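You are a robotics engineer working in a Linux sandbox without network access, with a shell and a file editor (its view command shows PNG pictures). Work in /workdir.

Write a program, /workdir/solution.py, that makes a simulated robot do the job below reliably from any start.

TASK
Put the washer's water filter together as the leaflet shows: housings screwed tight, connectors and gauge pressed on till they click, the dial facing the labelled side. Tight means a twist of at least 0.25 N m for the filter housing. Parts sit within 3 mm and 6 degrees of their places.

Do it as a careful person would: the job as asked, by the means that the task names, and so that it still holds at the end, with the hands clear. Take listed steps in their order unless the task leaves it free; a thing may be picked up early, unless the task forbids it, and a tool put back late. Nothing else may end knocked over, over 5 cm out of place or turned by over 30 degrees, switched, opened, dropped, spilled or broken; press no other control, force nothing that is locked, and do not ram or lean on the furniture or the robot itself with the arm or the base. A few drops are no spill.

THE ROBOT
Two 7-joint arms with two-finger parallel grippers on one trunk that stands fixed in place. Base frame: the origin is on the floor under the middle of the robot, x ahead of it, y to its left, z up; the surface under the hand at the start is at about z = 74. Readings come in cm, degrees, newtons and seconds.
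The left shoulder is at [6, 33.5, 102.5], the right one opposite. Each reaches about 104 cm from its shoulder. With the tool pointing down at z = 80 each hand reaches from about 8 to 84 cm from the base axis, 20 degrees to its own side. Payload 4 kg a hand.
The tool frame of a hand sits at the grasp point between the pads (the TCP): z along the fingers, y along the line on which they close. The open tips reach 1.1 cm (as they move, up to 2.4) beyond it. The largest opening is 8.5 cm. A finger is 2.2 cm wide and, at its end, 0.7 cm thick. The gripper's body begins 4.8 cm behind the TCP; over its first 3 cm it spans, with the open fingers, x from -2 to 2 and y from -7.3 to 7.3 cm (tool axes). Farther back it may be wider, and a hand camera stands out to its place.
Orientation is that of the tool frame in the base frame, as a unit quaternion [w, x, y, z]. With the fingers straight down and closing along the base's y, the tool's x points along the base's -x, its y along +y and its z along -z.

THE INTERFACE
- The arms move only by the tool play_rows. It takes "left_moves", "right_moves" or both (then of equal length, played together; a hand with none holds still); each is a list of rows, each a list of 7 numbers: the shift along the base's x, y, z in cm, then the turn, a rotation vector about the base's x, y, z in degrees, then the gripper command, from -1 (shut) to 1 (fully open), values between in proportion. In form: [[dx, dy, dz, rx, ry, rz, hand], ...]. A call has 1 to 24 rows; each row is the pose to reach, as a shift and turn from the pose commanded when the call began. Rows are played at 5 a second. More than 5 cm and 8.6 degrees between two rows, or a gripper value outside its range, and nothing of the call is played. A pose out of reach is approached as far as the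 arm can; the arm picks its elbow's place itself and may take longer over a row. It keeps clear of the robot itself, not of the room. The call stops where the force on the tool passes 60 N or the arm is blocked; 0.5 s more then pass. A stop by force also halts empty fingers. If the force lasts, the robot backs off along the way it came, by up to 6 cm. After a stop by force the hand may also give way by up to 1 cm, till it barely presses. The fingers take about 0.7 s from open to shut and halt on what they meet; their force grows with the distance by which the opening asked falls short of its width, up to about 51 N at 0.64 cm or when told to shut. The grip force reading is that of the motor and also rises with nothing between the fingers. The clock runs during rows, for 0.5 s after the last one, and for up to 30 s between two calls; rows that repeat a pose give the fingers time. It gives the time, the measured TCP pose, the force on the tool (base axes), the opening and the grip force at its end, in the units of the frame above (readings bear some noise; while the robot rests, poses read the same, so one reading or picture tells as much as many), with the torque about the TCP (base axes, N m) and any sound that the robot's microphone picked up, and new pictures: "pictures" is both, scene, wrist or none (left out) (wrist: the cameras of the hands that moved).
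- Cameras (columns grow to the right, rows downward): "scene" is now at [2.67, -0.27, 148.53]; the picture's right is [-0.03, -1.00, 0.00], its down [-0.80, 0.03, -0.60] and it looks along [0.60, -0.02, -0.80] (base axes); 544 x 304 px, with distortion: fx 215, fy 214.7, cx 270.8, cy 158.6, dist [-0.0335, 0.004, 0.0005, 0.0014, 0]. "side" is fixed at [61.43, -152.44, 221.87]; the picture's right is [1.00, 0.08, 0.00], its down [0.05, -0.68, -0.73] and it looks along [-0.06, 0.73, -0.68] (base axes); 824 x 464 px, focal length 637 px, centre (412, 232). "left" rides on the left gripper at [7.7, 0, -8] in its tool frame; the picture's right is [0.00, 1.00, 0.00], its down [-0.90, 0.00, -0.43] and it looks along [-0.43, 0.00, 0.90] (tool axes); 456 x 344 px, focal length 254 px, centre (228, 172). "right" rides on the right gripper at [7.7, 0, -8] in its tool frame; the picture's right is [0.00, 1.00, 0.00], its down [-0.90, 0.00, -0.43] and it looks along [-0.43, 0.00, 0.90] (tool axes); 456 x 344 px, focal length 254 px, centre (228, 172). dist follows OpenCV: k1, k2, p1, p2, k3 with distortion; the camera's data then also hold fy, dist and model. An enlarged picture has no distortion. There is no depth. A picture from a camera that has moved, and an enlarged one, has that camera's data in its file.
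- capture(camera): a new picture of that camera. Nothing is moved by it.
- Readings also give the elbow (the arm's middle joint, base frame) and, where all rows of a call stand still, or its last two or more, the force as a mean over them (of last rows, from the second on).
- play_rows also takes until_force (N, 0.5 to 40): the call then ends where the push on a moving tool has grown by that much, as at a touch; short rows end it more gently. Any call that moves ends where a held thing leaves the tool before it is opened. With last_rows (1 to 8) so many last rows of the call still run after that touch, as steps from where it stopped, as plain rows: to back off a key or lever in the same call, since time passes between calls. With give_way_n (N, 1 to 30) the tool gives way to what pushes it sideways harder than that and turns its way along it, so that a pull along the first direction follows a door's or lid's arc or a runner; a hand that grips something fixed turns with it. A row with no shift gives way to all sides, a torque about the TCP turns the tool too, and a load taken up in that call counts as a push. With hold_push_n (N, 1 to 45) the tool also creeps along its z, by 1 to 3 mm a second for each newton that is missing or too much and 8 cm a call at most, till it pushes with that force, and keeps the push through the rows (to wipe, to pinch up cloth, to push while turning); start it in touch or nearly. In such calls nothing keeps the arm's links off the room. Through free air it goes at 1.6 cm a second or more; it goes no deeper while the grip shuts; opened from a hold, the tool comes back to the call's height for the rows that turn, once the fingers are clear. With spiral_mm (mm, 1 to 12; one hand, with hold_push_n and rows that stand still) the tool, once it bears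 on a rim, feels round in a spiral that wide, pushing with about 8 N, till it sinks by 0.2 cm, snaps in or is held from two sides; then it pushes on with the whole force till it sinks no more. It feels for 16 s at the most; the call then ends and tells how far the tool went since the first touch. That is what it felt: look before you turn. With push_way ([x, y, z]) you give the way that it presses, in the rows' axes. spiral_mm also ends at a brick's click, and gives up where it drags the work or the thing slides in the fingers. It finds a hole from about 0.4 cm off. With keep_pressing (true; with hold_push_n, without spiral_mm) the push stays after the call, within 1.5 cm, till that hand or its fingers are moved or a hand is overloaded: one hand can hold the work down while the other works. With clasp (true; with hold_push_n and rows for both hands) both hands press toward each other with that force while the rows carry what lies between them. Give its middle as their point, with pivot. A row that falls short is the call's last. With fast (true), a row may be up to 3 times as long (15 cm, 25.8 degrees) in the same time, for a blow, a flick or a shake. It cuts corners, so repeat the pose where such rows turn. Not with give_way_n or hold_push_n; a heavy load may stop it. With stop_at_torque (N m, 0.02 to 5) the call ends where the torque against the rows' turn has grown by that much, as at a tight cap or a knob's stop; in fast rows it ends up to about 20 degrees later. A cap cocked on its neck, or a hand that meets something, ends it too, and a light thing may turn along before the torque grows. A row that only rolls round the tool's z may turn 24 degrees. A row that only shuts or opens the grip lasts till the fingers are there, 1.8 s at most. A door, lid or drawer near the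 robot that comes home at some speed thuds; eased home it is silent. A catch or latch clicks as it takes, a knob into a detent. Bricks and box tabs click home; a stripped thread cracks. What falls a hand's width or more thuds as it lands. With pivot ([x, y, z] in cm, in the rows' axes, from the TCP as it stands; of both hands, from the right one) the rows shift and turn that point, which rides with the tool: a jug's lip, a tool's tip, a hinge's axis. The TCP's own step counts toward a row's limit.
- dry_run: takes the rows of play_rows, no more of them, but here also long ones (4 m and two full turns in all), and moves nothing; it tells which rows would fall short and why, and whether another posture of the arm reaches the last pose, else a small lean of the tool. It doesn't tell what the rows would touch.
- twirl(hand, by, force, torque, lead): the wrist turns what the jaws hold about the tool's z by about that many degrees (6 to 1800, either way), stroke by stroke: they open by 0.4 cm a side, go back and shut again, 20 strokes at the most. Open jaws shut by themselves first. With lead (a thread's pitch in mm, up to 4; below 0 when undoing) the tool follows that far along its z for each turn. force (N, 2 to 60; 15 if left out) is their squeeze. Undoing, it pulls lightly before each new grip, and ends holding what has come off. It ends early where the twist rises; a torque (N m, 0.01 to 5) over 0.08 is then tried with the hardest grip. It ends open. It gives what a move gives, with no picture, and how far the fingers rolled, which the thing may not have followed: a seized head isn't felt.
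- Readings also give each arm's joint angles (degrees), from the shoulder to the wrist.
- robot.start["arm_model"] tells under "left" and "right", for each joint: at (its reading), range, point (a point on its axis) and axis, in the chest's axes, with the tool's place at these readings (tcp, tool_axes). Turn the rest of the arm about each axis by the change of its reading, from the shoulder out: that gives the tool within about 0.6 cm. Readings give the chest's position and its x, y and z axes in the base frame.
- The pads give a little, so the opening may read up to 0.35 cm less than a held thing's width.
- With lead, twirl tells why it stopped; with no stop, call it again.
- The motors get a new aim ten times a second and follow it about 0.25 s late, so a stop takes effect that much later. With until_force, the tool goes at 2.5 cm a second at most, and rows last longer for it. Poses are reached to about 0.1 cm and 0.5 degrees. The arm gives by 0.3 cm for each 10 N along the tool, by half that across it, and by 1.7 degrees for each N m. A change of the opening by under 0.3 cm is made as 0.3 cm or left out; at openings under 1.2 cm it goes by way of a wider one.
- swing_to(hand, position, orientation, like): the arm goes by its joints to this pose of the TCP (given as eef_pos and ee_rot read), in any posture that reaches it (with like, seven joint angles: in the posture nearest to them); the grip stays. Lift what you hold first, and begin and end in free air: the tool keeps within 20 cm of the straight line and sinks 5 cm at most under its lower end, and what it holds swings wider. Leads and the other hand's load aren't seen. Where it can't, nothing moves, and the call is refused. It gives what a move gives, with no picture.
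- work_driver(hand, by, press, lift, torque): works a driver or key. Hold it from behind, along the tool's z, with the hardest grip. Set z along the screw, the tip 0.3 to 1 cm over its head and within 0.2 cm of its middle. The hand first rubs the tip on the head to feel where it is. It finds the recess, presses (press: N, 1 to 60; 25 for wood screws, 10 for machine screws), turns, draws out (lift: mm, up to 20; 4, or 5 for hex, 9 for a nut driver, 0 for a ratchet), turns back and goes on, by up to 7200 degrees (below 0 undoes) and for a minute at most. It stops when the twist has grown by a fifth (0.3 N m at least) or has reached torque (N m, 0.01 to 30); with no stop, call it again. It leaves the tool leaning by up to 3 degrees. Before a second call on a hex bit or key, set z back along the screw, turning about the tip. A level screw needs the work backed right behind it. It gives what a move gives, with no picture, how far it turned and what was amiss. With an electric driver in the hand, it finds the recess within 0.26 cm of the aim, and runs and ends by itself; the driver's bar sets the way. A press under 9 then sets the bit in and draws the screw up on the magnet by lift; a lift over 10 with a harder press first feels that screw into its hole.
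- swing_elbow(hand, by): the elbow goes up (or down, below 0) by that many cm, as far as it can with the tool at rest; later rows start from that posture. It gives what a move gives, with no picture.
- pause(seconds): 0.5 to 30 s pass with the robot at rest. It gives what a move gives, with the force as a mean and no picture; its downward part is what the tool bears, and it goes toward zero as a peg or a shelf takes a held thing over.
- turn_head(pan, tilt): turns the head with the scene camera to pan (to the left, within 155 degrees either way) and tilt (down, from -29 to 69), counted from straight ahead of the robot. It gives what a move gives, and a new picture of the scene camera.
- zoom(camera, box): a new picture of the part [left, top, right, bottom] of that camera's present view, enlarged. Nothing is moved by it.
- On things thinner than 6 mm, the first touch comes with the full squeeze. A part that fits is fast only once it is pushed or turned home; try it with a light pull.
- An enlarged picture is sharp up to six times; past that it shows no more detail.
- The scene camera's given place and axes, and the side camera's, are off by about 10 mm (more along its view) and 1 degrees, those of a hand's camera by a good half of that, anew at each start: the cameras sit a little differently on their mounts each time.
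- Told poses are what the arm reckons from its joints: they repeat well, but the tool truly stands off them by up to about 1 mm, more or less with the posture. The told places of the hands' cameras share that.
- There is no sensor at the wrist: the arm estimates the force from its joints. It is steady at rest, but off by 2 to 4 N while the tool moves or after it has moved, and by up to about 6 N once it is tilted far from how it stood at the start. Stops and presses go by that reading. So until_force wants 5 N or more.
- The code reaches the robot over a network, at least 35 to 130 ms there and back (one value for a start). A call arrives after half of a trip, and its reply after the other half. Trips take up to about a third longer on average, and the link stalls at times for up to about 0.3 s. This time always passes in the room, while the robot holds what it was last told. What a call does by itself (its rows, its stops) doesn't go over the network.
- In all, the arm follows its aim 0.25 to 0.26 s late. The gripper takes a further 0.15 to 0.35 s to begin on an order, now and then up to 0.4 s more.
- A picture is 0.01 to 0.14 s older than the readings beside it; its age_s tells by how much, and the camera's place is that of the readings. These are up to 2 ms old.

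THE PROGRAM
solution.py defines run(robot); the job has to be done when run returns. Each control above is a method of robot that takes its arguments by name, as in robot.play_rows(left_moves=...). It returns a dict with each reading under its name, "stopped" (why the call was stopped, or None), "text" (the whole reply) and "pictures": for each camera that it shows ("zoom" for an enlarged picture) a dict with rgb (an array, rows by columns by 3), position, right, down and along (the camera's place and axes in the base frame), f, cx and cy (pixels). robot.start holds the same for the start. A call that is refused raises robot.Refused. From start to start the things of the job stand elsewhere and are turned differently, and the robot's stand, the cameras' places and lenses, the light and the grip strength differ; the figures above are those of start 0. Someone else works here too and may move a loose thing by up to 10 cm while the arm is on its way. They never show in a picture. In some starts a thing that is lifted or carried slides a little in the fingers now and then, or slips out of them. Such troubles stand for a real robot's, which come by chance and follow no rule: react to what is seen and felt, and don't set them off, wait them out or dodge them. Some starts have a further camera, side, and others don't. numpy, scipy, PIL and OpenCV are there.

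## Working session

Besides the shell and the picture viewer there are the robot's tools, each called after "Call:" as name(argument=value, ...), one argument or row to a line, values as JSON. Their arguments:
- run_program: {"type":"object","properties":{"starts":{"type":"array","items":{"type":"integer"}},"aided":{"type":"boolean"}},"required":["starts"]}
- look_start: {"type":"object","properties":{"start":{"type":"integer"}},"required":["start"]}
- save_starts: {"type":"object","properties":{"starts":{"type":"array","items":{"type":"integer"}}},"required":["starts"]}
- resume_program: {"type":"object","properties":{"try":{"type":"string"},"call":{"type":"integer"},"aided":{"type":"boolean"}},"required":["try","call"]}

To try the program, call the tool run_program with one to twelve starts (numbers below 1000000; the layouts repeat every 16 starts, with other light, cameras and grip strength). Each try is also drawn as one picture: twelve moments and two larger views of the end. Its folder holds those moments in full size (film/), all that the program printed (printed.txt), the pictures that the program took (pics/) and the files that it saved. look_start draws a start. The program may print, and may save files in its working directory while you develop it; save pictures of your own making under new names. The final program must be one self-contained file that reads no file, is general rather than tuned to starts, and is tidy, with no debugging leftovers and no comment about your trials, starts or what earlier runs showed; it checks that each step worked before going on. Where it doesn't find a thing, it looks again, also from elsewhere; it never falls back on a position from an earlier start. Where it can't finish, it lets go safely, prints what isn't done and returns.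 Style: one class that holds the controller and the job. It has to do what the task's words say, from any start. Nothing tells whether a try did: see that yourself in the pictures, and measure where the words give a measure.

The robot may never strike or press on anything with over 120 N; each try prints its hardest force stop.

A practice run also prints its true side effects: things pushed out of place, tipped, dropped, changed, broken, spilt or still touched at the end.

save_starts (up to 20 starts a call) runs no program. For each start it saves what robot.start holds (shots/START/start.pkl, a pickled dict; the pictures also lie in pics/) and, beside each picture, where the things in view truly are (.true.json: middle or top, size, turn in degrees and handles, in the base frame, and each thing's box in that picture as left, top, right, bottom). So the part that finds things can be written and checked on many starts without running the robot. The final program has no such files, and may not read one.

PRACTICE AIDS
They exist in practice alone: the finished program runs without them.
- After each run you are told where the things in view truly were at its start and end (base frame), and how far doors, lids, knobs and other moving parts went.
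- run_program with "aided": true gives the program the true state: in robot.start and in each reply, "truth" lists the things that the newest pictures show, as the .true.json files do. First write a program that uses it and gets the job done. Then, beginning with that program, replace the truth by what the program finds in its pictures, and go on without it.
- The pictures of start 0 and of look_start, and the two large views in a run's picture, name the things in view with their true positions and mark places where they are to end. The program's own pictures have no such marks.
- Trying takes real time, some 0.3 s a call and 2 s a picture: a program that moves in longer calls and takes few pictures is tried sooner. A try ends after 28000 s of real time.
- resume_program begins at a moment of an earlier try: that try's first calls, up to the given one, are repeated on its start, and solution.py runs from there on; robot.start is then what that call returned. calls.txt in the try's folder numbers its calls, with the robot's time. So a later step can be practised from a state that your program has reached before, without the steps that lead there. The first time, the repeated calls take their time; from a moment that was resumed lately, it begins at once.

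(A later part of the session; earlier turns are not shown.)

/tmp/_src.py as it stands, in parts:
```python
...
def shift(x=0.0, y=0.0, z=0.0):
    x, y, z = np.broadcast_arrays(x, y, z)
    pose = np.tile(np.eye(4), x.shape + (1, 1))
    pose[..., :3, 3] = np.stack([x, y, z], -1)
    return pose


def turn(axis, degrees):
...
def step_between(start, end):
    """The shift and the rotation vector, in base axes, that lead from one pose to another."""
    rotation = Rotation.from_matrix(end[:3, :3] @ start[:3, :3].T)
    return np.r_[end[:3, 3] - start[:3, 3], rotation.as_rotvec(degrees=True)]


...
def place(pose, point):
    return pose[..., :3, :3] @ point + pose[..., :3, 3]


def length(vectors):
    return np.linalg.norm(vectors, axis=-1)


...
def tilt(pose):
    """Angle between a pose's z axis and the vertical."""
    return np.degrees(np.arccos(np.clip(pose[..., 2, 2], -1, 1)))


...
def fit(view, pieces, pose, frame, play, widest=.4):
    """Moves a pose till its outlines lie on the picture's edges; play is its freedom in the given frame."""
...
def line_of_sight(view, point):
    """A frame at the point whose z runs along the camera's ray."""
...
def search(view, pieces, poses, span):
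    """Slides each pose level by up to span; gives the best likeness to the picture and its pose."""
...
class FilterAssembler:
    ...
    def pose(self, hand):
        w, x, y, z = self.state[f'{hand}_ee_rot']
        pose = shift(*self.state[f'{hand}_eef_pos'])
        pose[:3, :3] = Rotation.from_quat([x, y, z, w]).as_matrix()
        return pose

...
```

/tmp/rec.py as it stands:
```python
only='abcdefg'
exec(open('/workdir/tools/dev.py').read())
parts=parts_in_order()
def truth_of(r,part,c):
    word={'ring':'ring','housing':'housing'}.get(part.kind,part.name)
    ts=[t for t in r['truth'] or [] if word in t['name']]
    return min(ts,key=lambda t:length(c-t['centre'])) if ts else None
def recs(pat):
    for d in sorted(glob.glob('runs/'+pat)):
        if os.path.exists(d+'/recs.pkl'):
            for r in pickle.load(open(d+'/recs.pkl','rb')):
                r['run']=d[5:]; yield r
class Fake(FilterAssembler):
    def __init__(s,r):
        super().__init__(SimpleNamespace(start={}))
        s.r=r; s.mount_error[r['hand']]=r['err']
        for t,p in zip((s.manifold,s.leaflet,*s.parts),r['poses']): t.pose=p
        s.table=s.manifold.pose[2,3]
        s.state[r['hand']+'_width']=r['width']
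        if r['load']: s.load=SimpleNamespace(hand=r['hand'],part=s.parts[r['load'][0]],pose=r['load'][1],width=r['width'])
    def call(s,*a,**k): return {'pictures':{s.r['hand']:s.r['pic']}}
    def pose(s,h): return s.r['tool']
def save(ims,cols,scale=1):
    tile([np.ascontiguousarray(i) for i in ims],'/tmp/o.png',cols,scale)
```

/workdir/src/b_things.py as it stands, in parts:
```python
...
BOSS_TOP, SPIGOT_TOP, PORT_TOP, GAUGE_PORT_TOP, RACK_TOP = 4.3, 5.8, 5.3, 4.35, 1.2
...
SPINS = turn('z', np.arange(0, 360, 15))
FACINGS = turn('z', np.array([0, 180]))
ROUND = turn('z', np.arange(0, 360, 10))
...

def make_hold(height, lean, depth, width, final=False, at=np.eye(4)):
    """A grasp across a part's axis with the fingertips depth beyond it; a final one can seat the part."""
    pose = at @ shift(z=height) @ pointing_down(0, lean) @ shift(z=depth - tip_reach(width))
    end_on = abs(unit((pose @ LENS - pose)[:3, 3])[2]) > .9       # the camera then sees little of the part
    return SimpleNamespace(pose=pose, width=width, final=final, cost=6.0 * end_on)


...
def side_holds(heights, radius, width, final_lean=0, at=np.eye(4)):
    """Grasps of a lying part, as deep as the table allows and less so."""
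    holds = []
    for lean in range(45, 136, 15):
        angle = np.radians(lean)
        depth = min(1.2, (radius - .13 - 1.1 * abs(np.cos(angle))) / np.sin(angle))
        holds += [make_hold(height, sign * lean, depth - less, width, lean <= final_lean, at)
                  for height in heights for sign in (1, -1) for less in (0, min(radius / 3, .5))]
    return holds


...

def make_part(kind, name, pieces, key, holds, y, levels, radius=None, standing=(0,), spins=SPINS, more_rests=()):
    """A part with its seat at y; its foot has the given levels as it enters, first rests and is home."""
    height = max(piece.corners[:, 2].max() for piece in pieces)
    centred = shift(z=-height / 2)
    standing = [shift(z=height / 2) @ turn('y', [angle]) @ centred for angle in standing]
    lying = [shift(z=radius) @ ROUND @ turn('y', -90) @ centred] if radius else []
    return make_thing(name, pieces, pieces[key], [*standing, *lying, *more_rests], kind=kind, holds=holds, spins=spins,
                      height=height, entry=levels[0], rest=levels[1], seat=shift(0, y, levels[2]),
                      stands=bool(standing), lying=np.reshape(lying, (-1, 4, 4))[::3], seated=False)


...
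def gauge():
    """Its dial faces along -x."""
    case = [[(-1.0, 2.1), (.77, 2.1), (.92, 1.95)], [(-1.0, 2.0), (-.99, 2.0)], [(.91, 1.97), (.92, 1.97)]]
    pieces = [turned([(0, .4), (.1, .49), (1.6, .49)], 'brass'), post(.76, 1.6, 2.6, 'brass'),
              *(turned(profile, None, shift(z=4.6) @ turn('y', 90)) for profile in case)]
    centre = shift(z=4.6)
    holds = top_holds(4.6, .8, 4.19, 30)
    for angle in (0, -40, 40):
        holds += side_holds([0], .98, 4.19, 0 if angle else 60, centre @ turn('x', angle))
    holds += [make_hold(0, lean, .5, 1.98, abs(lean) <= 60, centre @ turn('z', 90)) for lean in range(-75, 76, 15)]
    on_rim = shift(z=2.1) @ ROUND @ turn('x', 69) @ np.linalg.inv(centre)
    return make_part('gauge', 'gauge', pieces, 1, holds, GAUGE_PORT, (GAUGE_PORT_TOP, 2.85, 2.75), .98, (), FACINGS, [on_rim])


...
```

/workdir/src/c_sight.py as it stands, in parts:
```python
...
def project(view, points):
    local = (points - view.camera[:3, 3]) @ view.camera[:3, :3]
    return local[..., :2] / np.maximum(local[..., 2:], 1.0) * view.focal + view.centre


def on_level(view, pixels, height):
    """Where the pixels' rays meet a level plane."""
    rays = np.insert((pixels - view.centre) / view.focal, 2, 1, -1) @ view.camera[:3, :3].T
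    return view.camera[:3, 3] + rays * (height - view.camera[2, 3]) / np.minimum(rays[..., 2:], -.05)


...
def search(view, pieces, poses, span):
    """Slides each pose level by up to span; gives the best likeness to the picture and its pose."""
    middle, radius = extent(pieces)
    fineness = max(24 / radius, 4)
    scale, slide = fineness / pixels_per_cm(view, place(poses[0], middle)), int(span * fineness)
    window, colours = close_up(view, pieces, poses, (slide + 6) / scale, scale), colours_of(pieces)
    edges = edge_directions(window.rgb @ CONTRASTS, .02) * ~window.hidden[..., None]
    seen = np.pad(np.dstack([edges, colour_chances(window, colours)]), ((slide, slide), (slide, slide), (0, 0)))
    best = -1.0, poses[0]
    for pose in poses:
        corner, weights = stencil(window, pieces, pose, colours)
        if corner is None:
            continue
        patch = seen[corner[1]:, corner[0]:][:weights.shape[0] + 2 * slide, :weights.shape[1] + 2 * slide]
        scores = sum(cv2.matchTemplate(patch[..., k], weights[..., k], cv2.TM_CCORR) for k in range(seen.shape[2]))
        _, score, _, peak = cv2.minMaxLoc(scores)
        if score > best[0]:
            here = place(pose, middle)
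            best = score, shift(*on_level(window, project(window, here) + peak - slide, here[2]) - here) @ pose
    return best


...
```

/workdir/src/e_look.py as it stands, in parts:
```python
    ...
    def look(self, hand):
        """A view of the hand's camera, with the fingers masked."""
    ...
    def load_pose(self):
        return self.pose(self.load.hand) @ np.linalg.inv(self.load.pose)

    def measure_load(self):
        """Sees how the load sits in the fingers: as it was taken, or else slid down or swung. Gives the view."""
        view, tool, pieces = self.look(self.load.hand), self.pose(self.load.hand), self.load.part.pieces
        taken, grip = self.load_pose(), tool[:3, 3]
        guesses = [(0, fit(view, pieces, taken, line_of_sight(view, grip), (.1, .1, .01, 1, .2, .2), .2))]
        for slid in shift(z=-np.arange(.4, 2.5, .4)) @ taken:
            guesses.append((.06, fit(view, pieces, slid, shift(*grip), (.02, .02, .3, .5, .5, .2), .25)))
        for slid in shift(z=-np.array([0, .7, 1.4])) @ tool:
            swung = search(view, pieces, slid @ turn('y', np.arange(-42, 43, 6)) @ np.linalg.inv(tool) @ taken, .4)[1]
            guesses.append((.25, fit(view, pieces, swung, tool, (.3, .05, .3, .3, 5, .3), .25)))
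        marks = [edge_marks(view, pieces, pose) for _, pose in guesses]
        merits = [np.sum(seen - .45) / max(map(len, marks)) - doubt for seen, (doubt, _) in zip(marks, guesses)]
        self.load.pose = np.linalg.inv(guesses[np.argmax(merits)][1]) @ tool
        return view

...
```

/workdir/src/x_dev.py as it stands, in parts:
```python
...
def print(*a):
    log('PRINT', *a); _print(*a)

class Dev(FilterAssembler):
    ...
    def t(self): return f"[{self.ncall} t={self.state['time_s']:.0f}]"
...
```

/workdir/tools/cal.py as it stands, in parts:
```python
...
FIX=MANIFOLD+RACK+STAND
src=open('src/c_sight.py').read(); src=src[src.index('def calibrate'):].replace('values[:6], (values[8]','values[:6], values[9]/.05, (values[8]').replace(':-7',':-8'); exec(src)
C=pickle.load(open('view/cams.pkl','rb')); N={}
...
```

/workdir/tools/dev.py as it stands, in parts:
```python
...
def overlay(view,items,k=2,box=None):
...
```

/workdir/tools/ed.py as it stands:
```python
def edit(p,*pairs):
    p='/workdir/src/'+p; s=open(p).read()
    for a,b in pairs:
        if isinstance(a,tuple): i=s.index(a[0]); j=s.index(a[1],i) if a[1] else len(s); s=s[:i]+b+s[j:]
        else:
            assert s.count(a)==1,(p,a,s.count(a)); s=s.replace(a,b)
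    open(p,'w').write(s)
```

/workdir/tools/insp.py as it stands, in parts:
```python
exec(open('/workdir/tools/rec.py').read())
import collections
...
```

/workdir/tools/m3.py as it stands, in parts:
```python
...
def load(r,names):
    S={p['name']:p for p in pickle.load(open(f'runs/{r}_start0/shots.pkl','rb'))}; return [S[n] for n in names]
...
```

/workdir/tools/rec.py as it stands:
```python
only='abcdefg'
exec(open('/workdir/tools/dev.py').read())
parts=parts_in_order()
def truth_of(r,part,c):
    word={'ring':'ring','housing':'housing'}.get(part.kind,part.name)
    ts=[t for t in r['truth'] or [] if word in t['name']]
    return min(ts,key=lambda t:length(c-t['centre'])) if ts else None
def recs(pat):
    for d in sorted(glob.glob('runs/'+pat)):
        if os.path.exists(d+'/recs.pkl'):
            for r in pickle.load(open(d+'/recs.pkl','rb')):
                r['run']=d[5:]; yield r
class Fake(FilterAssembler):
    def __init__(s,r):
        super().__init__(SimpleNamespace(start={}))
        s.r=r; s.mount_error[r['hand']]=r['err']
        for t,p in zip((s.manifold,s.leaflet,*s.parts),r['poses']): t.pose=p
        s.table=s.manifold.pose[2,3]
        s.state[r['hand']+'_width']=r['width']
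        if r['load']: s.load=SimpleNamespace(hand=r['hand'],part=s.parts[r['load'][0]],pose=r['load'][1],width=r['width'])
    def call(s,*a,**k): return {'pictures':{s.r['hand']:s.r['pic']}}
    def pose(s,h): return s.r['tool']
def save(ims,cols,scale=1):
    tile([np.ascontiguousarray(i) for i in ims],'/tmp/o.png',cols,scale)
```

View /tmp/o.png

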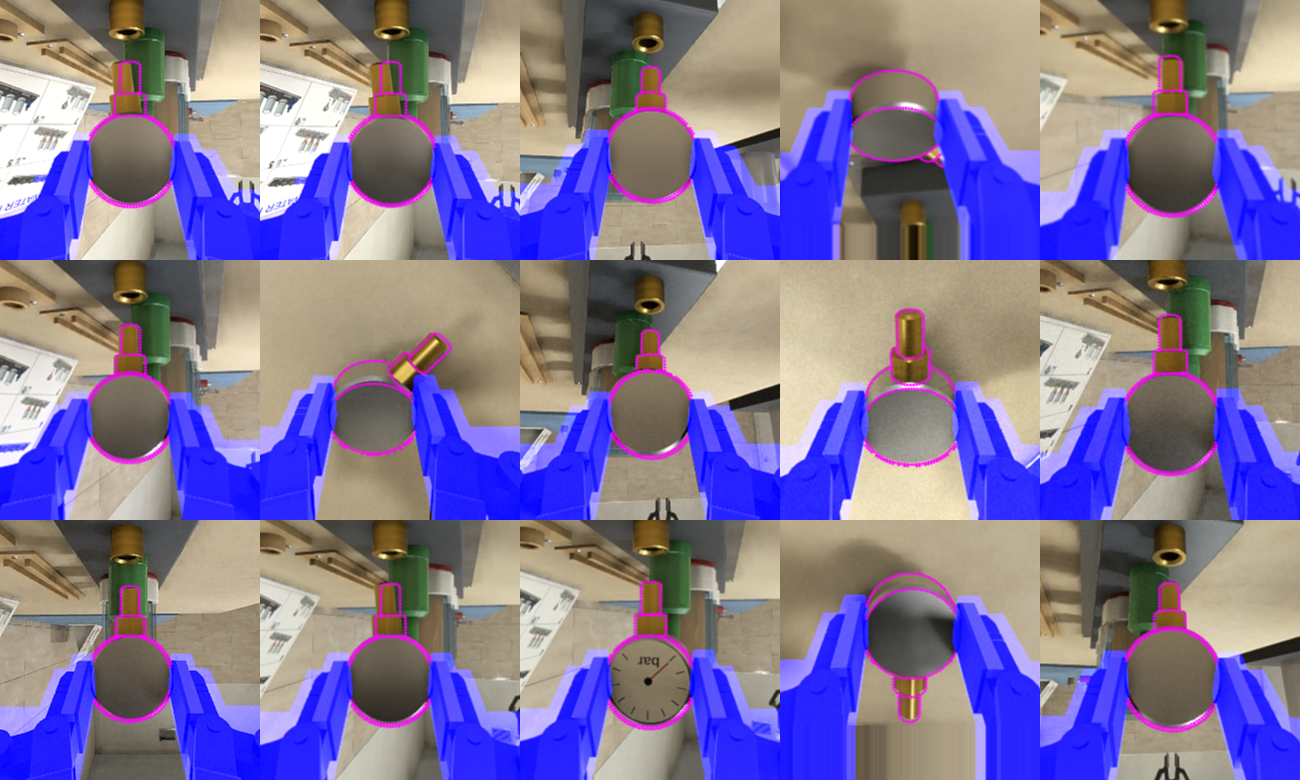

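```bash
cd /workdir && cat > /tmp/e.py <<'EOF'
exec(open('/workdir/tools/ed.py').read())
edit('e_look.py',
(('    def measure_load','        for slid in shift(z=-np.array([0, .7'),'''    def measure_load(self):
        """Sees how the load sits in the fingers: as it was taken, or else slid down or swung. Gives the view."""
        view, tool, part = self.look(self.load.hand), self.pose(self.load.hand), self.load.part
        taken, pieces, guesses = self.load_pose(), part.pieces, []
        sight, roll = line_of_sight(view, tool[:3, 3]), 3 if len(part.rolls) > 1 else .2
        for drop in np.arange(0, 2.5, .4):
            slid = search(view, pieces, shift(z=-drop) @ taken @ part.rolls, 0)[1]
            if drop:
                slid = fit(view, pieces, slid, shift(*tool[:3, 3]), (.02, .02, .3, .5, .5, .2), .25)
            play = (.1, .1, .01, 1, .2, roll) if not drop else (.02, .02, .01, .2, .2, roll)
            guesses.append((.06 if drop else 0, fit(view, pieces, slid, sight, play, .2)))
'''))
edit('b_things.py',
('''standing=(0,), spins=SPINS, more_rests=()):
    """A part with its seat at y; its foot has the given levels as it enters, first rests and is home."""''',
'''standing=(0,), spins=SPINS,
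              rolls=np.eye(4)[None], more_rests=()):
    """A part with its seat at y; its foot has the given levels as it enters, first rests and is home.

    It looks the same after any of its spins, and its rolls are the turns that a grip does not prevent.
    """'''),
('holds=holds, spins=spins,\n                      height','holds=holds, spins=spins,\n                      rolls=rolls, height'),
('''    on_rim = shift(z=2.1) @ ROUND @ turn('x', 69) @ np.linalg.inv(centre)
''','''    rolls = centre @ turn('x', np.arange(-18, 19, 3)) @ np.linalg.inv(centre)
    on_rim = shift(z=2.1) @ ROUND @ turn('x', 69) @ np.linalg.inv(centre)
'''),
("GAUGE_PORT, (GAUGE_PORT_TOP, 2.85, 2.75), .98, (), FACINGS, [on_rim])","GAUGE_PORT, (GAUGE_PORT_TOP, 2.85, 2.75), .98, (),\n                     FACINGS, rolls, [on_rim])"),
('def make_hold(height, lean, depth, width, final=False, at=np.eye(4)):','def make_hold(height, lean, depth, width, final=False, at=np.eye(4), cost=0.0):'),
('cost=6.0 * end_on)','cost=cost + 6 * end_on)'),
('lean <= final_lean, at)\n','lean <= final_lean, at, 6 * less)\n'))
EOF
python /tmp/e.py; (python tools/loads.py '02[14]*' 0 > /tmp/l0.txt 2>&1 & python tools/loads.py '02[14]*' 1 > /tmp/l1.txt 2>&1; wait; cat /tmp/l0.txt /tmp/l1.txt | cut -c1-200)
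```

```text
real 021_start0 209 housing [-0.02 -0.2   1.23] -> [ 0.16 -0.03  0.11] 1 2
real 021_start0 414 gauge [-0.02  0.03  0.4 ] -> [-0.36 -0.04  0.47] 18 0
021_start1 235 housing of the resin stage slide 0.4 1 err [ 0.22  0.35 -0.12] 4.1
021_start15 225 housing of the carbon stage none 0 0 err [ -0.14 -41.89  -4.68] 0.0
021_start15 225 housing of the carbon stage slide 0.7 1 err [ -0.18 -54.87  -8.19] 1.2
real 021_start2 178 cartridge [0.03 0.02 0.36] -> [ 0.03 -0.03 -0.03] 1 1
021_start2 229 housing of the carbon stage none 0 0 err [ 6.21 22.53 -1.23] 0.0
021_start2 229 housing of the carbon stage slide 0.8 2 err [10.54 38.24 -4.06] 1.7
021_start4 219 housing of the resin stage slide 1.2 0 err [0.18 0.41 0.07] 4.4
real 021_start4 460 gauge [-0.01 -0.36  0.65] -> [ 0.02 -0.34  0.29] 90 98
real 021_start4 477 gauge [ 0.    0.01 -0.22] -> [-0.31 -0.03 -0.2 ] 18 3
real 021_start6 162 housing [ 0.22 -0.36  2.41] -> [ 0.24 -0.31 -0.42] 1 0
real 021_start6 316 strainer [ 0.13 -0.65 -1.56] -> [ 0.09 -0.64 -1.56] 0 36
021_start7 161 housing of the sediment stage none 0 0 err [-31.7  -33.26  -6.76] 0.0
021_start7 161 housing of the sediment stage slide 1.2 -1 err [-48.88 -51.3  -16.63] 0.7
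021_start7 380 gauge none 0 0 err [  6.82 -24.16  -1.41] 0.0
021_start7 380 gauge slide 0.9 1 err [ 11.51 -40.8   -4.59] 0.9
021_start7 422 gauge none 0 0 err [  0.37 -22.77  -1.02] 0.0
021_start7 422 gauge slide 0.4 0 err [  0.49 -30.45  -1.96] 0.4
real 024_start0 272 housing [-0.29 -0.12 -0.06] -> [-0.3  -0.15 -0.05] 1 2
024_start0 376 inlet connector slide 0.4 0 err [-0.47 23.59 -0.68] 0.4
real 024_start0 464 gauge [-0.01  0.06  0.04] -> [ -4.31 -17.25  -0.34] 6 6
024_start11 382 gauge none 0 0 err [-0.96 -0.69  0.08] 14.5
024_start11 382 gauge slide 0.4 1 err [-1.14 -1.07  0.11] 18.1
024_start11 401 gauge none 0 0 err [ -5.11 -23.22  -1.24] 3.0
024_start11 401 gauge slide 0.7 2 err [ -7.79 -36.06  -3.34] 3.6
024_start12 260 housing of the carbon stage none 0 0 err [ 4.86 21.75 -0.84] 0.0
024_start12 260 housing of the carbon stage slide 1.0 0 err [ 9.21 41.24 -3.89] 0.1
024_start14 163 housing of the sediment stage none 0 0 err [12.86 36.44 -5.27] 0.0
024_start14 163 housing of the sediment stage slide 0.7 0 err [ 17.54  49.71 -10.01] 0.3
024_start14 419 gauge none 0 0 err [ -7.61 -26.72  -1.95] 0.0
024_start14 419 gauge slide 1.2 -1 err [-14.39 -50.51  -7.99] 0.6
024_start15 229 housing of the carbon stage none 0 0 err [  0.38 -43.21  -5.09] 0.0
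024_start15 229 housing of the carbon stage slide 0.5 -1 err [  0.47 -54.51  -8.24] 1.3
024_start2 207 housing of the sediment stage none 0 0 err [-14.23  24.88  -2.34] 0.0
024_start2 207 housing of the sediment stage slide 0.8 -2 err [-22.63  39.56  -6.4 ] 1.7
real 024_start2 435 gauge [-0.06  0.03  0.11] -> [-10.28 -35.03  -3.19] 4 5
024_start4 210 housing of the carbon stage none 0 0 err [-11.44  41.11  -5.42] 0.0
024_start4 210 housing of the carbon stage slide 0.2 0 err [-12.63  45.37  -6.61] 0.3
real 024_start6 55 ring [ 0.07  0.25 -0.01] -> [-0.01  0.01 -0.12] 0 0
024_start8 171 housing of the sediment stage none 0 0 err [-11.86  41.67  -5.75] 0.0
024_start8 171 housing of the sediment stage slide 1.1 -2 err [-18.37  64.54 -14.37] 1.6
024_start8 250 housing of the resin stage none 0 0 err [ 8.2  35.31 -3.55] 0.0
024_start8 250 housing of the resin stage slide 1.2 -1 err [ 13.82  59.48 -10.83] 0.9
024_start9 199 housing of the sediment stage none 0 0 err [11.02 37.62 -4.9 ] 0.0
024_start9 199 housing of the sediment stage slide 0.8 -1 err [ 15.88  54.2  -10.49] 0.6
real 024_start9 278 housing [ 0.01 -0.02  0.14] -> [-0.05  0.01  0.07] 0 3
024_start9 509 gauge none 0 0 err [ 0.87 -0.13  0.03] 11.7
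024_start9 509 gauge slide 0.8 1 err [ 0.93 -0.15 -0.02] 12.1
024_start9 527 gauge none 0 0 err [ -5.57 -23.33  -1.29] 0.0
024_start9 527 gauge slide 0.8 1 err [ -9.18 -38.42  -3.97] 0.9
('cartridge', 'none') 20 mean [0.05 0.03 0.3 ] max [0.09 0.14 1.44]
('cartridge', 'rel new/blind') 20 mean [0.06 0.06 0.  ] max [0.15 0.16 0.  ]
('cartridge', 'slide') 20 mean [0.06 0.09 0.43] max [0.14 0.58 1.  ]
('connector', 'none') 27 mean [0.05 0.09 0.22] max [0.13 0.77 0.61]
('connector', 'rel new/blind') 9 mean [0.06 0.07 0.  ] max [0.11 0.11 0.  ]
('connector', 'slide') 27 mean [0.95 0.11 0.88] max [23.59  0.68  1.99]
('gauge', 'none') 11 mean [11.44  0.66  3.17] max [27.78  1.95 14.55]
('gauge', 'rel new/blind') 8 mean [15.54  0.13  0.  ] max [27.89  0.18  0.  ]
('gauge', 'slide') 11 mean [18.61  2.05  3.74] max [52.52  7.99 18.05]
('housing', 'none') 60 mean [6.82 0.8  0.43] max [45.95  6.76  2.18]
('housing', 'rel new/blind') 30 mean [0.06 0.08 0.  ] max [0.14 0.14 0.  ]
('housing', 'slide') 60 mean [9.96 1.71 0.84] max [70.86 16.63  4.38]
('ring', 'none') 25 mean [0.08 0.05 0.31] max [0.15 0.11 0.65]
('ring', 'rel new/blind') 25 mean [0.08 0.08 0.  ] max [0.17 0.17 0.  ]
('ring', 'slide') 25 mean [0.09 0.14 0.95] max [0.26 0.47 2.09]
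('strainer', 'none') 17 mean [0.06 0.02 0.15] max [0.1  0.07 0.39]
('strainer', 'rel new/blind') 11 mean [0.06 0.07 0.  ] max [0.1 0.1 0. ]
('strainer', 'slide') 17 mean [0.06 0.11 0.87] max [0.12 0.29 1.68]
0.4595514364540577
real 021_start0 48 ring [-0.01 -0.08  0.1 ] -> [-0.04 -0.05  0.08] 0 4
real 021_start0 84 ring [ 0.14 -0.12  0.26] -> [-0.01 -0.01  0.17] 0 0
real 021_start0 171 housing [-0.09 -0.05  0.23] -> [-13.39  47.28  -8.12] 0 3
real 021_start0 422 gauge [-0.   -0.27  1.11] -> [ 0.01 -0.11  0.1 ] 5 6
real 021_start13 411 gauge [-0.37  0.47  1.18] -> [-0.41  0.44  0.56] 89 86
real 021_start15 263 housing [ 0.11 -0.1   0.04] -> [ 0.08 -0.14 -0.02] 1 3
021_start15 390 gauge none 0 0 err [ 0.54 -0.1   0.  ] 6.0
021_start15 390 gauge slide 0.8 2 err [ 0.75  0.13 -0.25] 9.5
021_start2 195 housing of the sediment stage none 0 0 err [-13.95  24.14  -2.13] 0.0
021_start2 195 housing of the sediment stage slide 0.7 1 err [-20.59  35.63  -4.92] 1.0
real 021_start2 269 housing [ 0.1  -0.08  0.64] -> [ 0.08 -0.06 -0.79] 1 2
real 021_start2 418 gauge [-0.23 -0.04 -0.05] -> [ -0.81 -26.45  -1.81] 9 7
021_start3 162 housing of the sediment stage none 0 0 err [-0.24 24.18 -1.13] 0.0
021_start3 162 housing of the sediment stage slide 1.1 2 err [-0.45 45.16 -4.78] 1.9
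real 021_start3 235 housing [0.09 0.02 0.1 ] -> [0.03 0.01 0.1 ] 1 3
021_start3 413 gauge none 0 0 err [ -6.   -23.46  -1.26] 0.0
021_start3 413 gauge slide 0.8 -2 err [-10.35 -40.46  -4.35] 1.9
021_start4 184 housing of the carbon stage none 0 0 err [-11.18  39.62  -4.97] 0.0
021_start4 184 housing of the carbon stage slide 0.6 2 err [-14.61  51.8   -8.63] 1.9
021_start5 163 housing of the sediment stage none 0 0 err [-18.41  29.55  -3.29] 0.0
021_start5 163 housing of the sediment stage slide 1.1 -2 err [-30.64  49.18  -9.83] 1.8
021_start5 395 gauge none 0 0 err [-0.53 -0.16  0.01] 6.0
021_start5 395 gauge slide 0.6 0 err [-1.26 -0.1  -0.06] 15.1
real 021_start6 113 cartridge [0.12 0.06 0.22] -> [0.04 0.07 0.2 ] 1 0
021_start6 261 housing of the resin stage none 0 0 err [  8.46 -33.86  -3.11] 0.0
021_start6 261 housing of the resin stage slide 1.1 1 err [ 13.72 -54.94  -8.78] 1.2
real 021_start6 308 strainer [0.03 0.4  0.16] -> [0.04 0.33 0.22] 1 7
real 021_start6 329 strainer [ 0.2  -0.67 -1.7 ] -> [ 0.16 -0.66 -1.7 ] 0 45
real 021_start7 216 housing [-0.06 -0.02  0.79] -> [ 0.03  0.07 -0.04] 2 2
real 024_start0 192 housing [ 0.02 -0.25  0.1 ] -> [-0.04 -0.25  0.18] 1 2
real 024_start0 495 gauge [-0.02  0.1  -0.09] -> [ -3.43 -13.93  -0.2 ] 6 9
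real 024_start12 215 housing [-0.12 -0.07  0.3 ] -> [-0.09 -0.03  0.29] 0 0
024_start12 303 housing of the resin stage none 0 0 err [ 4.79 21.38 -0.82] 0.0
024_start12 303 housing of the resin stage slide 0.9 2 err [ 8.49 37.89 -3.18] 1.7
real 024_start13 436 gauge [-0.09  0.03  0.29] -> [-0.11 -0.03  0.08] 88 86
024_start14 221 housing of the carbon stage none 0 0 err [ 2.84 36.76 -4.74] 0.0
024_start14 221 housing of the carbon stage slide 1.2 1 err [  4.72  60.91 -13.67] 1.4
real 024_start14 367 connector [ 0.04  0.08 -0.25] -> [ 0.01  0.03 -0.25] 0 1
024_start15 404 gauge none 0 0 err [ -0.16 -28.16  -1.52] 0.0
024_start15 404 gauge slide 0.8 -2 err [ -0.25 -45.26  -4.42] 1.8
024_start2 401 outlet connector none 0 0 err [-6.59 11.84 -0.04] 0.0
024_start2 401 outlet connector slide 0.8 0 err [-14.7   26.4   -1.15] 0.1
real 024_start2 501 gauge [0.1  0.07 0.01] -> [-11.46 -40.35  -4.85] 3 4
024_start4 171 housing of the sediment stage none 0 0 err [ 8.99 34.76 -3.35] 0.0
024_start4 171 housing of the sediment stage slide 0.4 1 err [10.85 41.95 -4.93] 0.7
024_start4 250 housing of the resin stage none 0 0 err [ 9.04 34.37 -3.3 ] 0.0
024_start4 250 housing of the resin stage slide 1.1 -1 err [15.13 57.54 -9.99] 1.2
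024_start6 244 housing of the resin stage none 0 0 err [  7.62 -29.05  -2.09] 0.0
024_start6 244 housing of the resin stage slide 1.2 2 err [ 13.67 -52.14  -7.6 ] 1.7
024_start8 405 gauge none 0 0 err [ -5.95 -20.6   -0.76] 0.0
024_start8 405 gauge slide 0.7 0 err [ -9.67 -33.56  -2.44] 0.7
024_start9 237 housing of the carbon stage none 0 0 err [10.15 33.99 -3.7 ] 0.0
024_start9 237 housing of the carbon stage slide 0.4 2 err [12.3  41.22 -5.49] 1.8
('cartridge', 'none') 19 mean [0.07 0.02 0.27] max [0.17 0.05 0.98]
('cartridge', 'rel new/blind') 19 mean [0.06 0.09 0.  ] max [0.19 0.19 0.  ]
('cartridge', 'slide') 19 mean [0.12 0.06 0.76] max [0.27 0.22 1.88]
('connector', 'none') 27 mean [0.55 0.03 0.23] max [13.55  0.13  0.53]
('connector', 'rel new/blind') 11 mean [0.05 0.06 0.  ] max [0.08 0.12 0.  ]
('connector', 'slide') 27 mean [1.21 0.19 0.97] max [30.21  1.15  2.49]
('gauge', 'none') 10 mean [7.53 0.37 1.59] max [28.16  1.52  6.04]
('gauge', 'rel new/blind') 8 mean [9.28 0.13 0.  ] max [28.14  0.22  0.  ]
('gauge', 'slide') 10 mean [12.46  1.18  3.43] max [45.26  4.42 15.15]
('housing', 'none') 61 mean [5.95 0.56 0.42] max [41.17  4.97  2.74]
('housing', 'rel new/blind') 32 mean [0.06 0.07 0.  ] max [0.16 0.2  0.  ]
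('housing', 'slide') 61 mean [9.17 1.41 0.84] max [61.09 13.67  2.01]
('ring', 'none') 10 mean [0.12 0.07 0.38] max [0.16 0.12 0.6 ]
('ring', 'rel new/blind') 10 mean [0.06 0.14 0.  ] max [0.11 0.24 0.  ]
('ring', 'slide') 10 mean [0.09 0.12 0.95] max [0.21 0.24 1.55]
('strainer', 'none') 17 mean [0.04 0.02 0.16] max [0.14 0.05 0.61]
('strainer', 'rel new/blind') 11 mean [0.07 0.08 0.  ] max [0.12 0.15 0.  ]
('strainer', 'slide') 17 mean [0.07 0.09 1.05] max [0.12 0.18 1.68]
0.4823588778575261
```

```bash
cd /workdir && cat > /tmp/e.py <<'EOF'
exec(open('/workdir/tools/ed.py').read())
edit('c_sight.py',
('Slides each pose level by up to span;','Slides each pose across the picture by up to span;'),
('''            here = place(pose, middle)
            best = score, shift(*on_level(window, project(window, here) + peak - slide, here[2]) - here) @ pose
''','''            best = score, shift(*view.camera[:3, :2] @ np.subtract(peak, slide) / fineness) @ pose
'''))
edit('e_look.py',
(('    def measure_load','        for slid in shift(z=-np.array([0, .7'),'''    def measure_load(self):
        """Sees how the load sits in the fingers: as it was taken, or else slid down, rolled or swung. Gives the view."""
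        view, tool, part = self.look(self.load.hand), self.pose(self.load.hand), self.load.part
        taken, pieces, guesses = self.load_pose(), part.pieces, []
        sight, roll_play = line_of_sight(view, tool[:3, 3]), 3 if len(part.rolls) > 1 else .2
        for drop in np.arange(0, 2.5, .4):
            for rolled in shift(z=-drop) @ taken @ part.rolls:
                doubt = .06 * (drop > 0) + .004 * length(step_between(taken, rolled)[3:])
                if drop:
                    rolled = fit(view, pieces, rolled, shift(*tool[:3, 3]), (.02, .02, .3, .5, .5, .2), .25)
                play = (.03, .03, .01, .2, .2, roll_play) if drop else (.1, .1, .01, 1, .2, roll_play)
                guesses.append((doubt, fit(view, pieces, rolled, sight, play, .2)))
'''))
edit('b_things.py',('np.arange(-18, 19, 3)','np.arange(-15, 16, 5)'))
EOF
python /tmp/e.py; (python tools/loads.py '02[14]*' 0 > /tmp/l0.txt 2>&1 & python tools/loads.py '02[14]*' 1 > /tmp/l1.txt 2>&1; wait; cat /tmp/l0.txt /tmp/l1.txt | cut -c1-200 | head -100)
```

```text
real 021_start0 209 housing [-0.02 -0.2   1.23] -> [ 0.15 -0.04  0.11] 1 2
real 021_start0 414 gauge [-0.02  0.03  0.4 ] -> [ 0.04 -0.05  0.41] 0 0
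021_start1 235 housing of the resin stage slide 0.4 1 err [ 0.22  0.35 -0.12] 4.1
real 021_start2 178 cartridge [0.03 0.02 0.36] -> [ 0.03 -0.03 -0.03] 1 1
021_start4 219 housing of the resin stage slide 1.2 0 err [0.16 0.39 0.06] 4.2
real 021_start4 460 gauge [-0.01 -0.36  0.65] -> [ 0.02 -0.33  0.29] 90 98
real 021_start4 477 gauge [ 0.    0.01 -0.22] -> [ 0.08 -0.04 -0.26] 1 3
real 021_start6 162 housing [ 0.22 -0.36  2.41] -> [ 0.25 -0.31 -0.42] 1 0
real 021_start6 316 strainer [ 0.13 -0.65 -1.56] -> [ 0.09 -0.64 -1.56] 0 36
real 024_start0 272 housing [-0.29 -0.12 -0.06] -> [-0.3  -0.15 -0.05] 1 2
real 024_start0 464 gauge [-0.01  0.06  0.04] -> [ 0.13  0.06 -0.02] 5 6
real 024_start2 435 gauge [-0.06  0.03  0.11] -> [0.07 0.03 0.  ] 3 5
real 024_start6 55 ring [ 0.07  0.25 -0.01] -> [-0.01  0.01 -0.12] 0 0
real 024_start9 278 housing [ 0.01 -0.02  0.14] -> [-0.05  0.01  0.07] 0 3
('cartridge', 'none') 20 mean [0.05 0.03 0.3 ] max [0.09 0.14 1.44]
('cartridge', 'rel new/blind') 20 mean [0.06 0.06 0.  ] max [0.15 0.16 0.  ]
('cartridge', 'slide') 20 mean [0.06 0.09 0.43] max [0.14 0.58 1.  ]
('connector', 'none') 27 mean [0.05 0.04 0.22] max [0.13 0.19 0.61]
('connector', 'rel new/blind') 9 mean [0.06 0.07 0.  ] max [0.11 0.11 0.  ]
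('connector', 'slide') 27 mean [0.08 0.09 0.89] max [0.2  0.4  1.99]
('gauge', 'none') 11 mean [0.08 0.04 0.49] max [0.14 0.08 1.13]
('gauge', 'rel new/blind') 8 mean [0.1  0.13 0.  ] max [0.16 0.18 0.  ]
('gauge', 'slide') 11 mean [0.12 0.06 1.1 ] max [0.23 0.12 2.14]
('housing', 'none') 60 mean [0.11 0.04 0.78] max [0.33 0.57 2.76]
('housing', 'rel new/blind') 30 mean [0.06 0.08 0.  ] max [0.14 0.14 0.  ]
('housing', 'slide') 60 mean [0.11 0.06 0.84] max [0.42 0.44 4.21]
('ring', 'none') 25 mean [0.08 0.05 0.31] max [0.15 0.11 0.64]
('ring', 'rel new/blind') 25 mean [0.08 0.08 0.  ] max [0.17 0.17 0.  ]
('ring', 'slide') 25 mean [0.09 0.13 0.94] max [0.26 0.47 2.07]
('strainer', 'none') 17 mean [0.06 0.02 0.15] max [0.1  0.07 0.39]
('strainer', 'rel new/blind') 11 mean [0.06 0.07 0.  ] max [0.1 0.1 0. ]
('strainer', 'slide') 17 mean [0.07 0.12 0.91] max [0.16 0.31 1.68]
0.5340845055878163
real 021_start0 48 ring [-0.01 -0.08  0.1 ] -> [-0.04 -0.05  0.08] 0 4
real 021_start0 84 ring [ 0.14 -0.12  0.26] -> [-0.01 -0.01  0.17] 0 0
real 021_start0 171 housing [-0.09 -0.05  0.23] -> [-0.07  0.02  0.21] 2 3
real 021_start0 422 gauge [-0.   -0.27  1.11] -> [ 0.04 -0.16  1.11] 1 6
real 021_start13 411 gauge [-0.37  0.47  1.18] -> [-0.41  0.45  0.57] 89 86
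real 021_start15 263 housing [ 0.11 -0.1   0.04] -> [ 0.08 -0.14 -0.02] 1 3
real 021_start2 269 housing [ 0.1  -0.08  0.64] -> [ 0.07 -0.04 -0.79] 1 2
real 021_start2 418 gauge [-0.23 -0.04 -0.05] -> [-0.04 -0.   -0.08] 7 7
real 021_start3 235 housing [0.09 0.02 0.1 ] -> [0.03 0.01 0.1 ] 1 3
real 021_start6 113 cartridge [0.12 0.06 0.22] -> [0.04 0.07 0.2 ] 1 0
real 021_start6 308 strainer [0.03 0.4  0.16] -> [0.04 0.33 0.22] 1 7
real 021_start6 329 strainer [ 0.2  -0.67 -1.7 ] -> [ 0.16 -0.66 -1.7 ] 0 45
real 021_start7 216 housing [-0.06 -0.02  0.79] -> [ 0.03  0.07 -0.04] 2 2
real 024_start0 192 housing [ 0.02 -0.25  0.1 ] -> [-0.04 -0.25  0.18] 1 2
real 024_start0 495 gauge [-0.02  0.1  -0.09] -> [ 0.13  0.05 -0.07] 7 9
real 024_start12 215 housing [-0.12 -0.07  0.3 ] -> [-0.09 -0.03  0.29] 0 0
real 024_start13 436 gauge [-0.09  0.03  0.29] -> [-0.14  0.06  0.22] 89 86
real 024_start14 367 connector [ 0.04  0.08 -0.25] -> [ 0.01  0.03 -0.25] 0 1
real 024_start2 501 gauge [0.1  0.07 0.01] -> [ 0.06  0.11 -0.06] 1 4
('cartridge', 'none') 19 mean [0.07 0.02 0.27] max [0.17 0.05 0.98]
('cartridge', 'rel new/blind') 19 mean [0.06 0.09 0.  ] max [0.19 0.19 0.  ]
('cartridge', 'slide') 19 mean [0.12 0.06 0.74] max [0.27 0.22 1.88]
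('connector', 'none') 27 mean [0.05 0.03 0.24] max [0.13 0.13 0.53]
('connector', 'rel new/blind') 11 mean [0.05 0.06 0.  ] max [0.08 0.12 0.  ]
('connector', 'slide') 27 mean [0.1  0.15 1.  ] max [0.35 1.07 2.49]
('gauge', 'none') 10 mean [0.09 0.04 0.62] max [0.17 0.08 1.26]
('gauge', 'rel new/blind') 8 mean [0.06 0.13 0.  ] max [0.08 0.22 0.  ]
('gauge', 'slide') 10 mean [0.13 0.09 1.16] max [0.22 0.29 2.01]
('housing', 'none') 61 mean [0.11 0.03 0.72] max [0.3  0.16 2.74]
('housing', 'rel new/blind') 32 mean [0.06 0.07 0.  ] max [0.16 0.2  0.  ]
('housing', 'slide') 61 mean [0.12 0.08 0.95] max [0.25 0.75 3.25]
('ring', 'none') 10 mean [0.12 0.07 0.38] max [0.16 0.12 0.6 ]
('ring', 'rel new/blind') 10 mean [0.06 0.14 0.  ] max [0.11 0.24 0.  ]
('ring', 'slide') 10 mean [0.09 0.12 0.94] max [0.21 0.22 1.54]
('strainer', 'none') 17 mean [0.04 0.02 0.16] max [0.14 0.05 0.61]
('strainer', 'rel new/blind') 11 mean [0.07 0.08 0.  ] max [0.12 0.15 0.  ]
('strainer', 'slide') 17 mean [0.07 0.09 1.01] max [0.12 0.21 1.64]
0.5606567677524354
```

```bash
cd /workdir && cat > /tmp/t5.py <<'EOF'
exec(open('/workdir/tools/rec.py').read())
_em=edge_marks; G=[]
def edge_marks(v,p,P):
    m=_em(v,p,P); G.append((P,m)); return m
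ims=[]
for r in recs('021*'):
    if (r['run'],r['call']) not in {('021_start0',422),('021_start0',414),('021_start13',411),('021_start2',269)}: continue
    f=Fake(r); g=f.load.part; T=f.load_pose(); G.clear(); v=f.measure_load(); t=truth_of(r,g,place(T,g.middle)); n=max(len(m) for _,m in G)
    G.sort(key=lambda g:-np.sum(g[1]-.45))
    print(r['run'],r['call'])
    for P,m in G[:4]: print('  ',round(np.sum(m-.45)/n,3),len(m),place(P,g.middle)-t['centre'],round(tilt(P)),t['tilt'])
    ims+=[overlay(v,[(g.pieces,P)],1,(place(T,g.middle),300)) for P in (f.load_pose(),G[0][0])]
save(ims,4)
EOF
python /tmp/t5.py
```

```text
021_start0 414
   0.295 91 [-0.35 -0.01  0.01] 15 0
   0.295 91 [-0.02 -0.01 -0.03] 0 0
   0.295 91 [ 0.3  -0.01  0.01] 15 0
   0.292 91 [ 0.09 -0.01 -0.03] 5 0
021_start0 422
   0.34 81 [ 0.01 -0.11  0.13] 5 6
   0.164 80 [-0.01 -0.04  1.51] 3 6
   0.109 66 [-0.07 -0.16  1.11] 5 6
   0.109 66 [ 0.25 -0.16  1.13] 10 6
021_start13 411
   0.194 174 [ 0.05 -0.13 -0.22] 82 86
   0.014 165 [-0.41  0.45  0.57] 89 86
   0.006 164 [-0.41  0.44  0.56] 89 86
   0.003 168 [-0.4   0.43  0.54] 89 86
021_start2 269
   0.387 99 [ 0.1  -0.08 -0.04] 4 2
   0.226 91 [ 0.07 -0.04 -0.79] 1 2
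   0.212 92 [ 0.21 -0.28 -0.66] 5 2
   0.208 92 [ 0.07 -0.04 -0.86] 0 2
```

View /tmp/o.png

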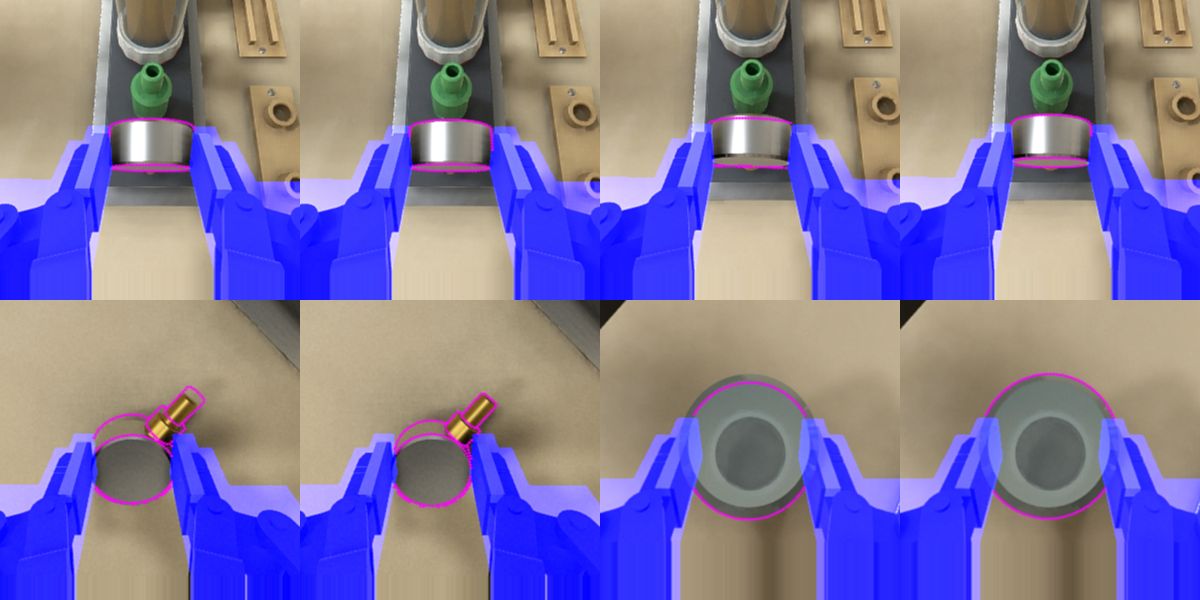

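```bash
cd /workdir && sed -i 's/guesses.append((.25, fit/guesses.append((.16, fit/' src/e_look.py; (python tools/loads.py '02[14]*' 0 > /tmp/l0.txt 2>&1 & python tools/loads.py '02[14]*' 1 > /tmp/l1.txt 2>&1; wait; cat /tmp/l0.txt /tmp/l1.txt | cut -c1-200 | grep -v -E "^real 02.* (ring|cartridge|connector|strainer)|rel new"| head -100)
```

```text
real 021_start0 209 housing [-0.02 -0.2   1.23] -> [ 0.15 -0.04  0.11] 1 2
real 021_start0 414 gauge [-0.02  0.03  0.4 ] -> [ 0.04 -0.05  0.41] 0 0
021_start1 235 housing of the resin stage slide 0.4 1 err [ 0.22  0.35 -0.12] 4.1
021_start2 124 sediment cartridge slide 0.6 -2 err [0.33 1.05 0.44] 9.5
021_start4 219 housing of the resin stage slide 1.2 0 err [0.16 0.39 0.06] 4.2
real 021_start4 460 gauge [-0.01 -0.36  0.65] -> [ 0.03  0.01 -0.14] 97 98
real 021_start4 477 gauge [ 0.    0.01 -0.22] -> [ 0.08 -0.04 -0.26] 1 3
real 021_start6 162 housing [ 0.22 -0.36  2.41] -> [ 0.25 -0.31 -0.42] 1 0
021_start6 300 strainer slide 1.1 -1 err [0.09 1.08 0.77] 16.1
real 024_start0 272 housing [-0.29 -0.12 -0.06] -> [-0.3  -0.15 -0.05] 1 2
real 024_start0 464 gauge [-0.01  0.06  0.04] -> [ 0.13  0.06 -0.02] 5 6
024_start13 318 strainer slide 0.7 1 err [-0.01  1.08  0.91] 14.1
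real 024_start2 435 gauge [-0.06  0.03  0.11] -> [0.07 0.03 0.  ] 3 5
024_start8 171 housing of the sediment stage slide 1.1 -2 err [-0.04  0.39 -0.23] 7.3
real 024_start9 278 housing [ 0.01 -0.02  0.14] -> [-0.05  0.01  0.07] 0 3
('cartridge', 'none') 20 mean [0.05 0.03 0.3 ] max [0.09 0.14 1.44]
('cartridge', 'slide') 20 mean [0.12 0.08 0.87] max [1.1  0.44 9.51]
('connector', 'none') 27 mean [0.05 0.04 0.22] max [0.13 0.19 0.61]
('connector', 'slide') 27 mean [0.08 0.09 0.89] max [0.2  0.4  1.99]
('gauge', 'none') 11 mean [0.08 0.04 0.49] max [0.14 0.08 1.13]
('gauge', 'slide') 11 mean [0.12 0.06 1.1 ] max [0.23 0.12 2.14]
('housing', 'none') 60 mean [0.11 0.04 0.82] max [0.33 0.13 3.24]
('housing', 'slide') 60 mean [0.12 0.06 1.11] max [0.42 0.26 7.3 ]
('ring', 'none') 25 mean [0.08 0.05 0.31] max [0.15 0.11 0.64]
('ring', 'slide') 25 mean [0.09 0.13 0.94] max [0.26 0.47 2.07]
('strainer', 'none') 17 mean [0.06 0.02 0.15] max [0.1  0.07 0.39]
('strainer', 'slide') 17 mean [0.19 0.19 2.53] max [ 1.08  0.91 16.06]
0.5108021594583988
real 021_start0 171 housing [-0.09 -0.05  0.23] -> [-0.07  0.02  0.21] 2 3
021_start0 245 housing of the resin stage none 0 0 err [-1.01 -0.78 -0.09] 7.6
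real 021_start0 422 gauge [-0.   -0.27  1.11] -> [ 0.01 -0.11  0.13] 5 6
real 021_start13 411 gauge [-0.37  0.47  1.18] -> [ 0.05 -0.13 -0.22] 82 86
real 021_start15 263 housing [ 0.11 -0.1   0.04] -> [ 0.08 -0.14 -0.02] 1 3
real 021_start2 269 housing [ 0.1  -0.08  0.64] -> [ 0.1  -0.08 -0.04] 4 2
real 021_start2 418 gauge [-0.23 -0.04 -0.05] -> [-0.04 -0.   -0.08] 7 7
real 021_start3 235 housing [0.09 0.02 0.1 ] -> [0.03 0.01 0.1 ] 1 3
real 021_start7 216 housing [-0.06 -0.02  0.79] -> [ 0.03  0.07 -0.04] 2 2
021_start9 156 resin cartridge none 0 0 err [ 0.18 -0.71 -0.19] 6.3
real 024_start0 192 housing [ 0.02 -0.25  0.1 ] -> [-0.04 -0.25  0.18] 1 2
real 024_start0 495 gauge [-0.02  0.1  -0.09] -> [ 0.13  0.05 -0.07] 7 9
real 024_start12 215 housing [-0.12 -0.07  0.3 ] -> [-0.09 -0.03  0.29] 0 0
real 024_start13 436 gauge [-0.09  0.03  0.29] -> [-0.14  0.06  0.22] 89 86
real 024_start2 501 gauge [0.1  0.07 0.01] -> [ 0.06  0.11 -0.06] 1 4
('cartridge', 'none') 19 mean [0.11 0.03 0.57] max [0.73 0.19 6.34]
('cartridge', 'slide') 19 mean [0.12 0.07 0.77] max [0.27 0.32 2.22]
('connector', 'none') 27 mean [0.05 0.03 0.24] max [0.13 0.13 0.53]
('connector', 'slide') 27 mean [0.08 0.09 0.9 ] max [0.21 0.35 2.32]
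('gauge', 'none') 10 mean [0.09 0.04 0.62] max [0.17 0.08 1.26]
('gauge', 'slide') 10 mean [0.13 0.09 1.16] max [0.22 0.29 2.01]
('housing', 'none') 61 mean [0.13 0.03 0.84] max [1.28 0.16 7.55]
('housing', 'slide') 61 mean [0.12 0.06 0.98] max [0.25 0.38 3.25]
('ring', 'none') 10 mean [0.12 0.07 0.38] max [0.16 0.12 0.6 ]
('ring', 'slide') 10 mean [0.09 0.12 0.94] max [0.21 0.22 1.54]
('strainer', 'none') 17 mean [0.04 0.02 0.16] max [0.14 0.05 0.61]
('strainer', 'slide') 17 mean [0.07 0.09 1.01] max [0.12 0.21 1.64]
0.5368155812223753
```

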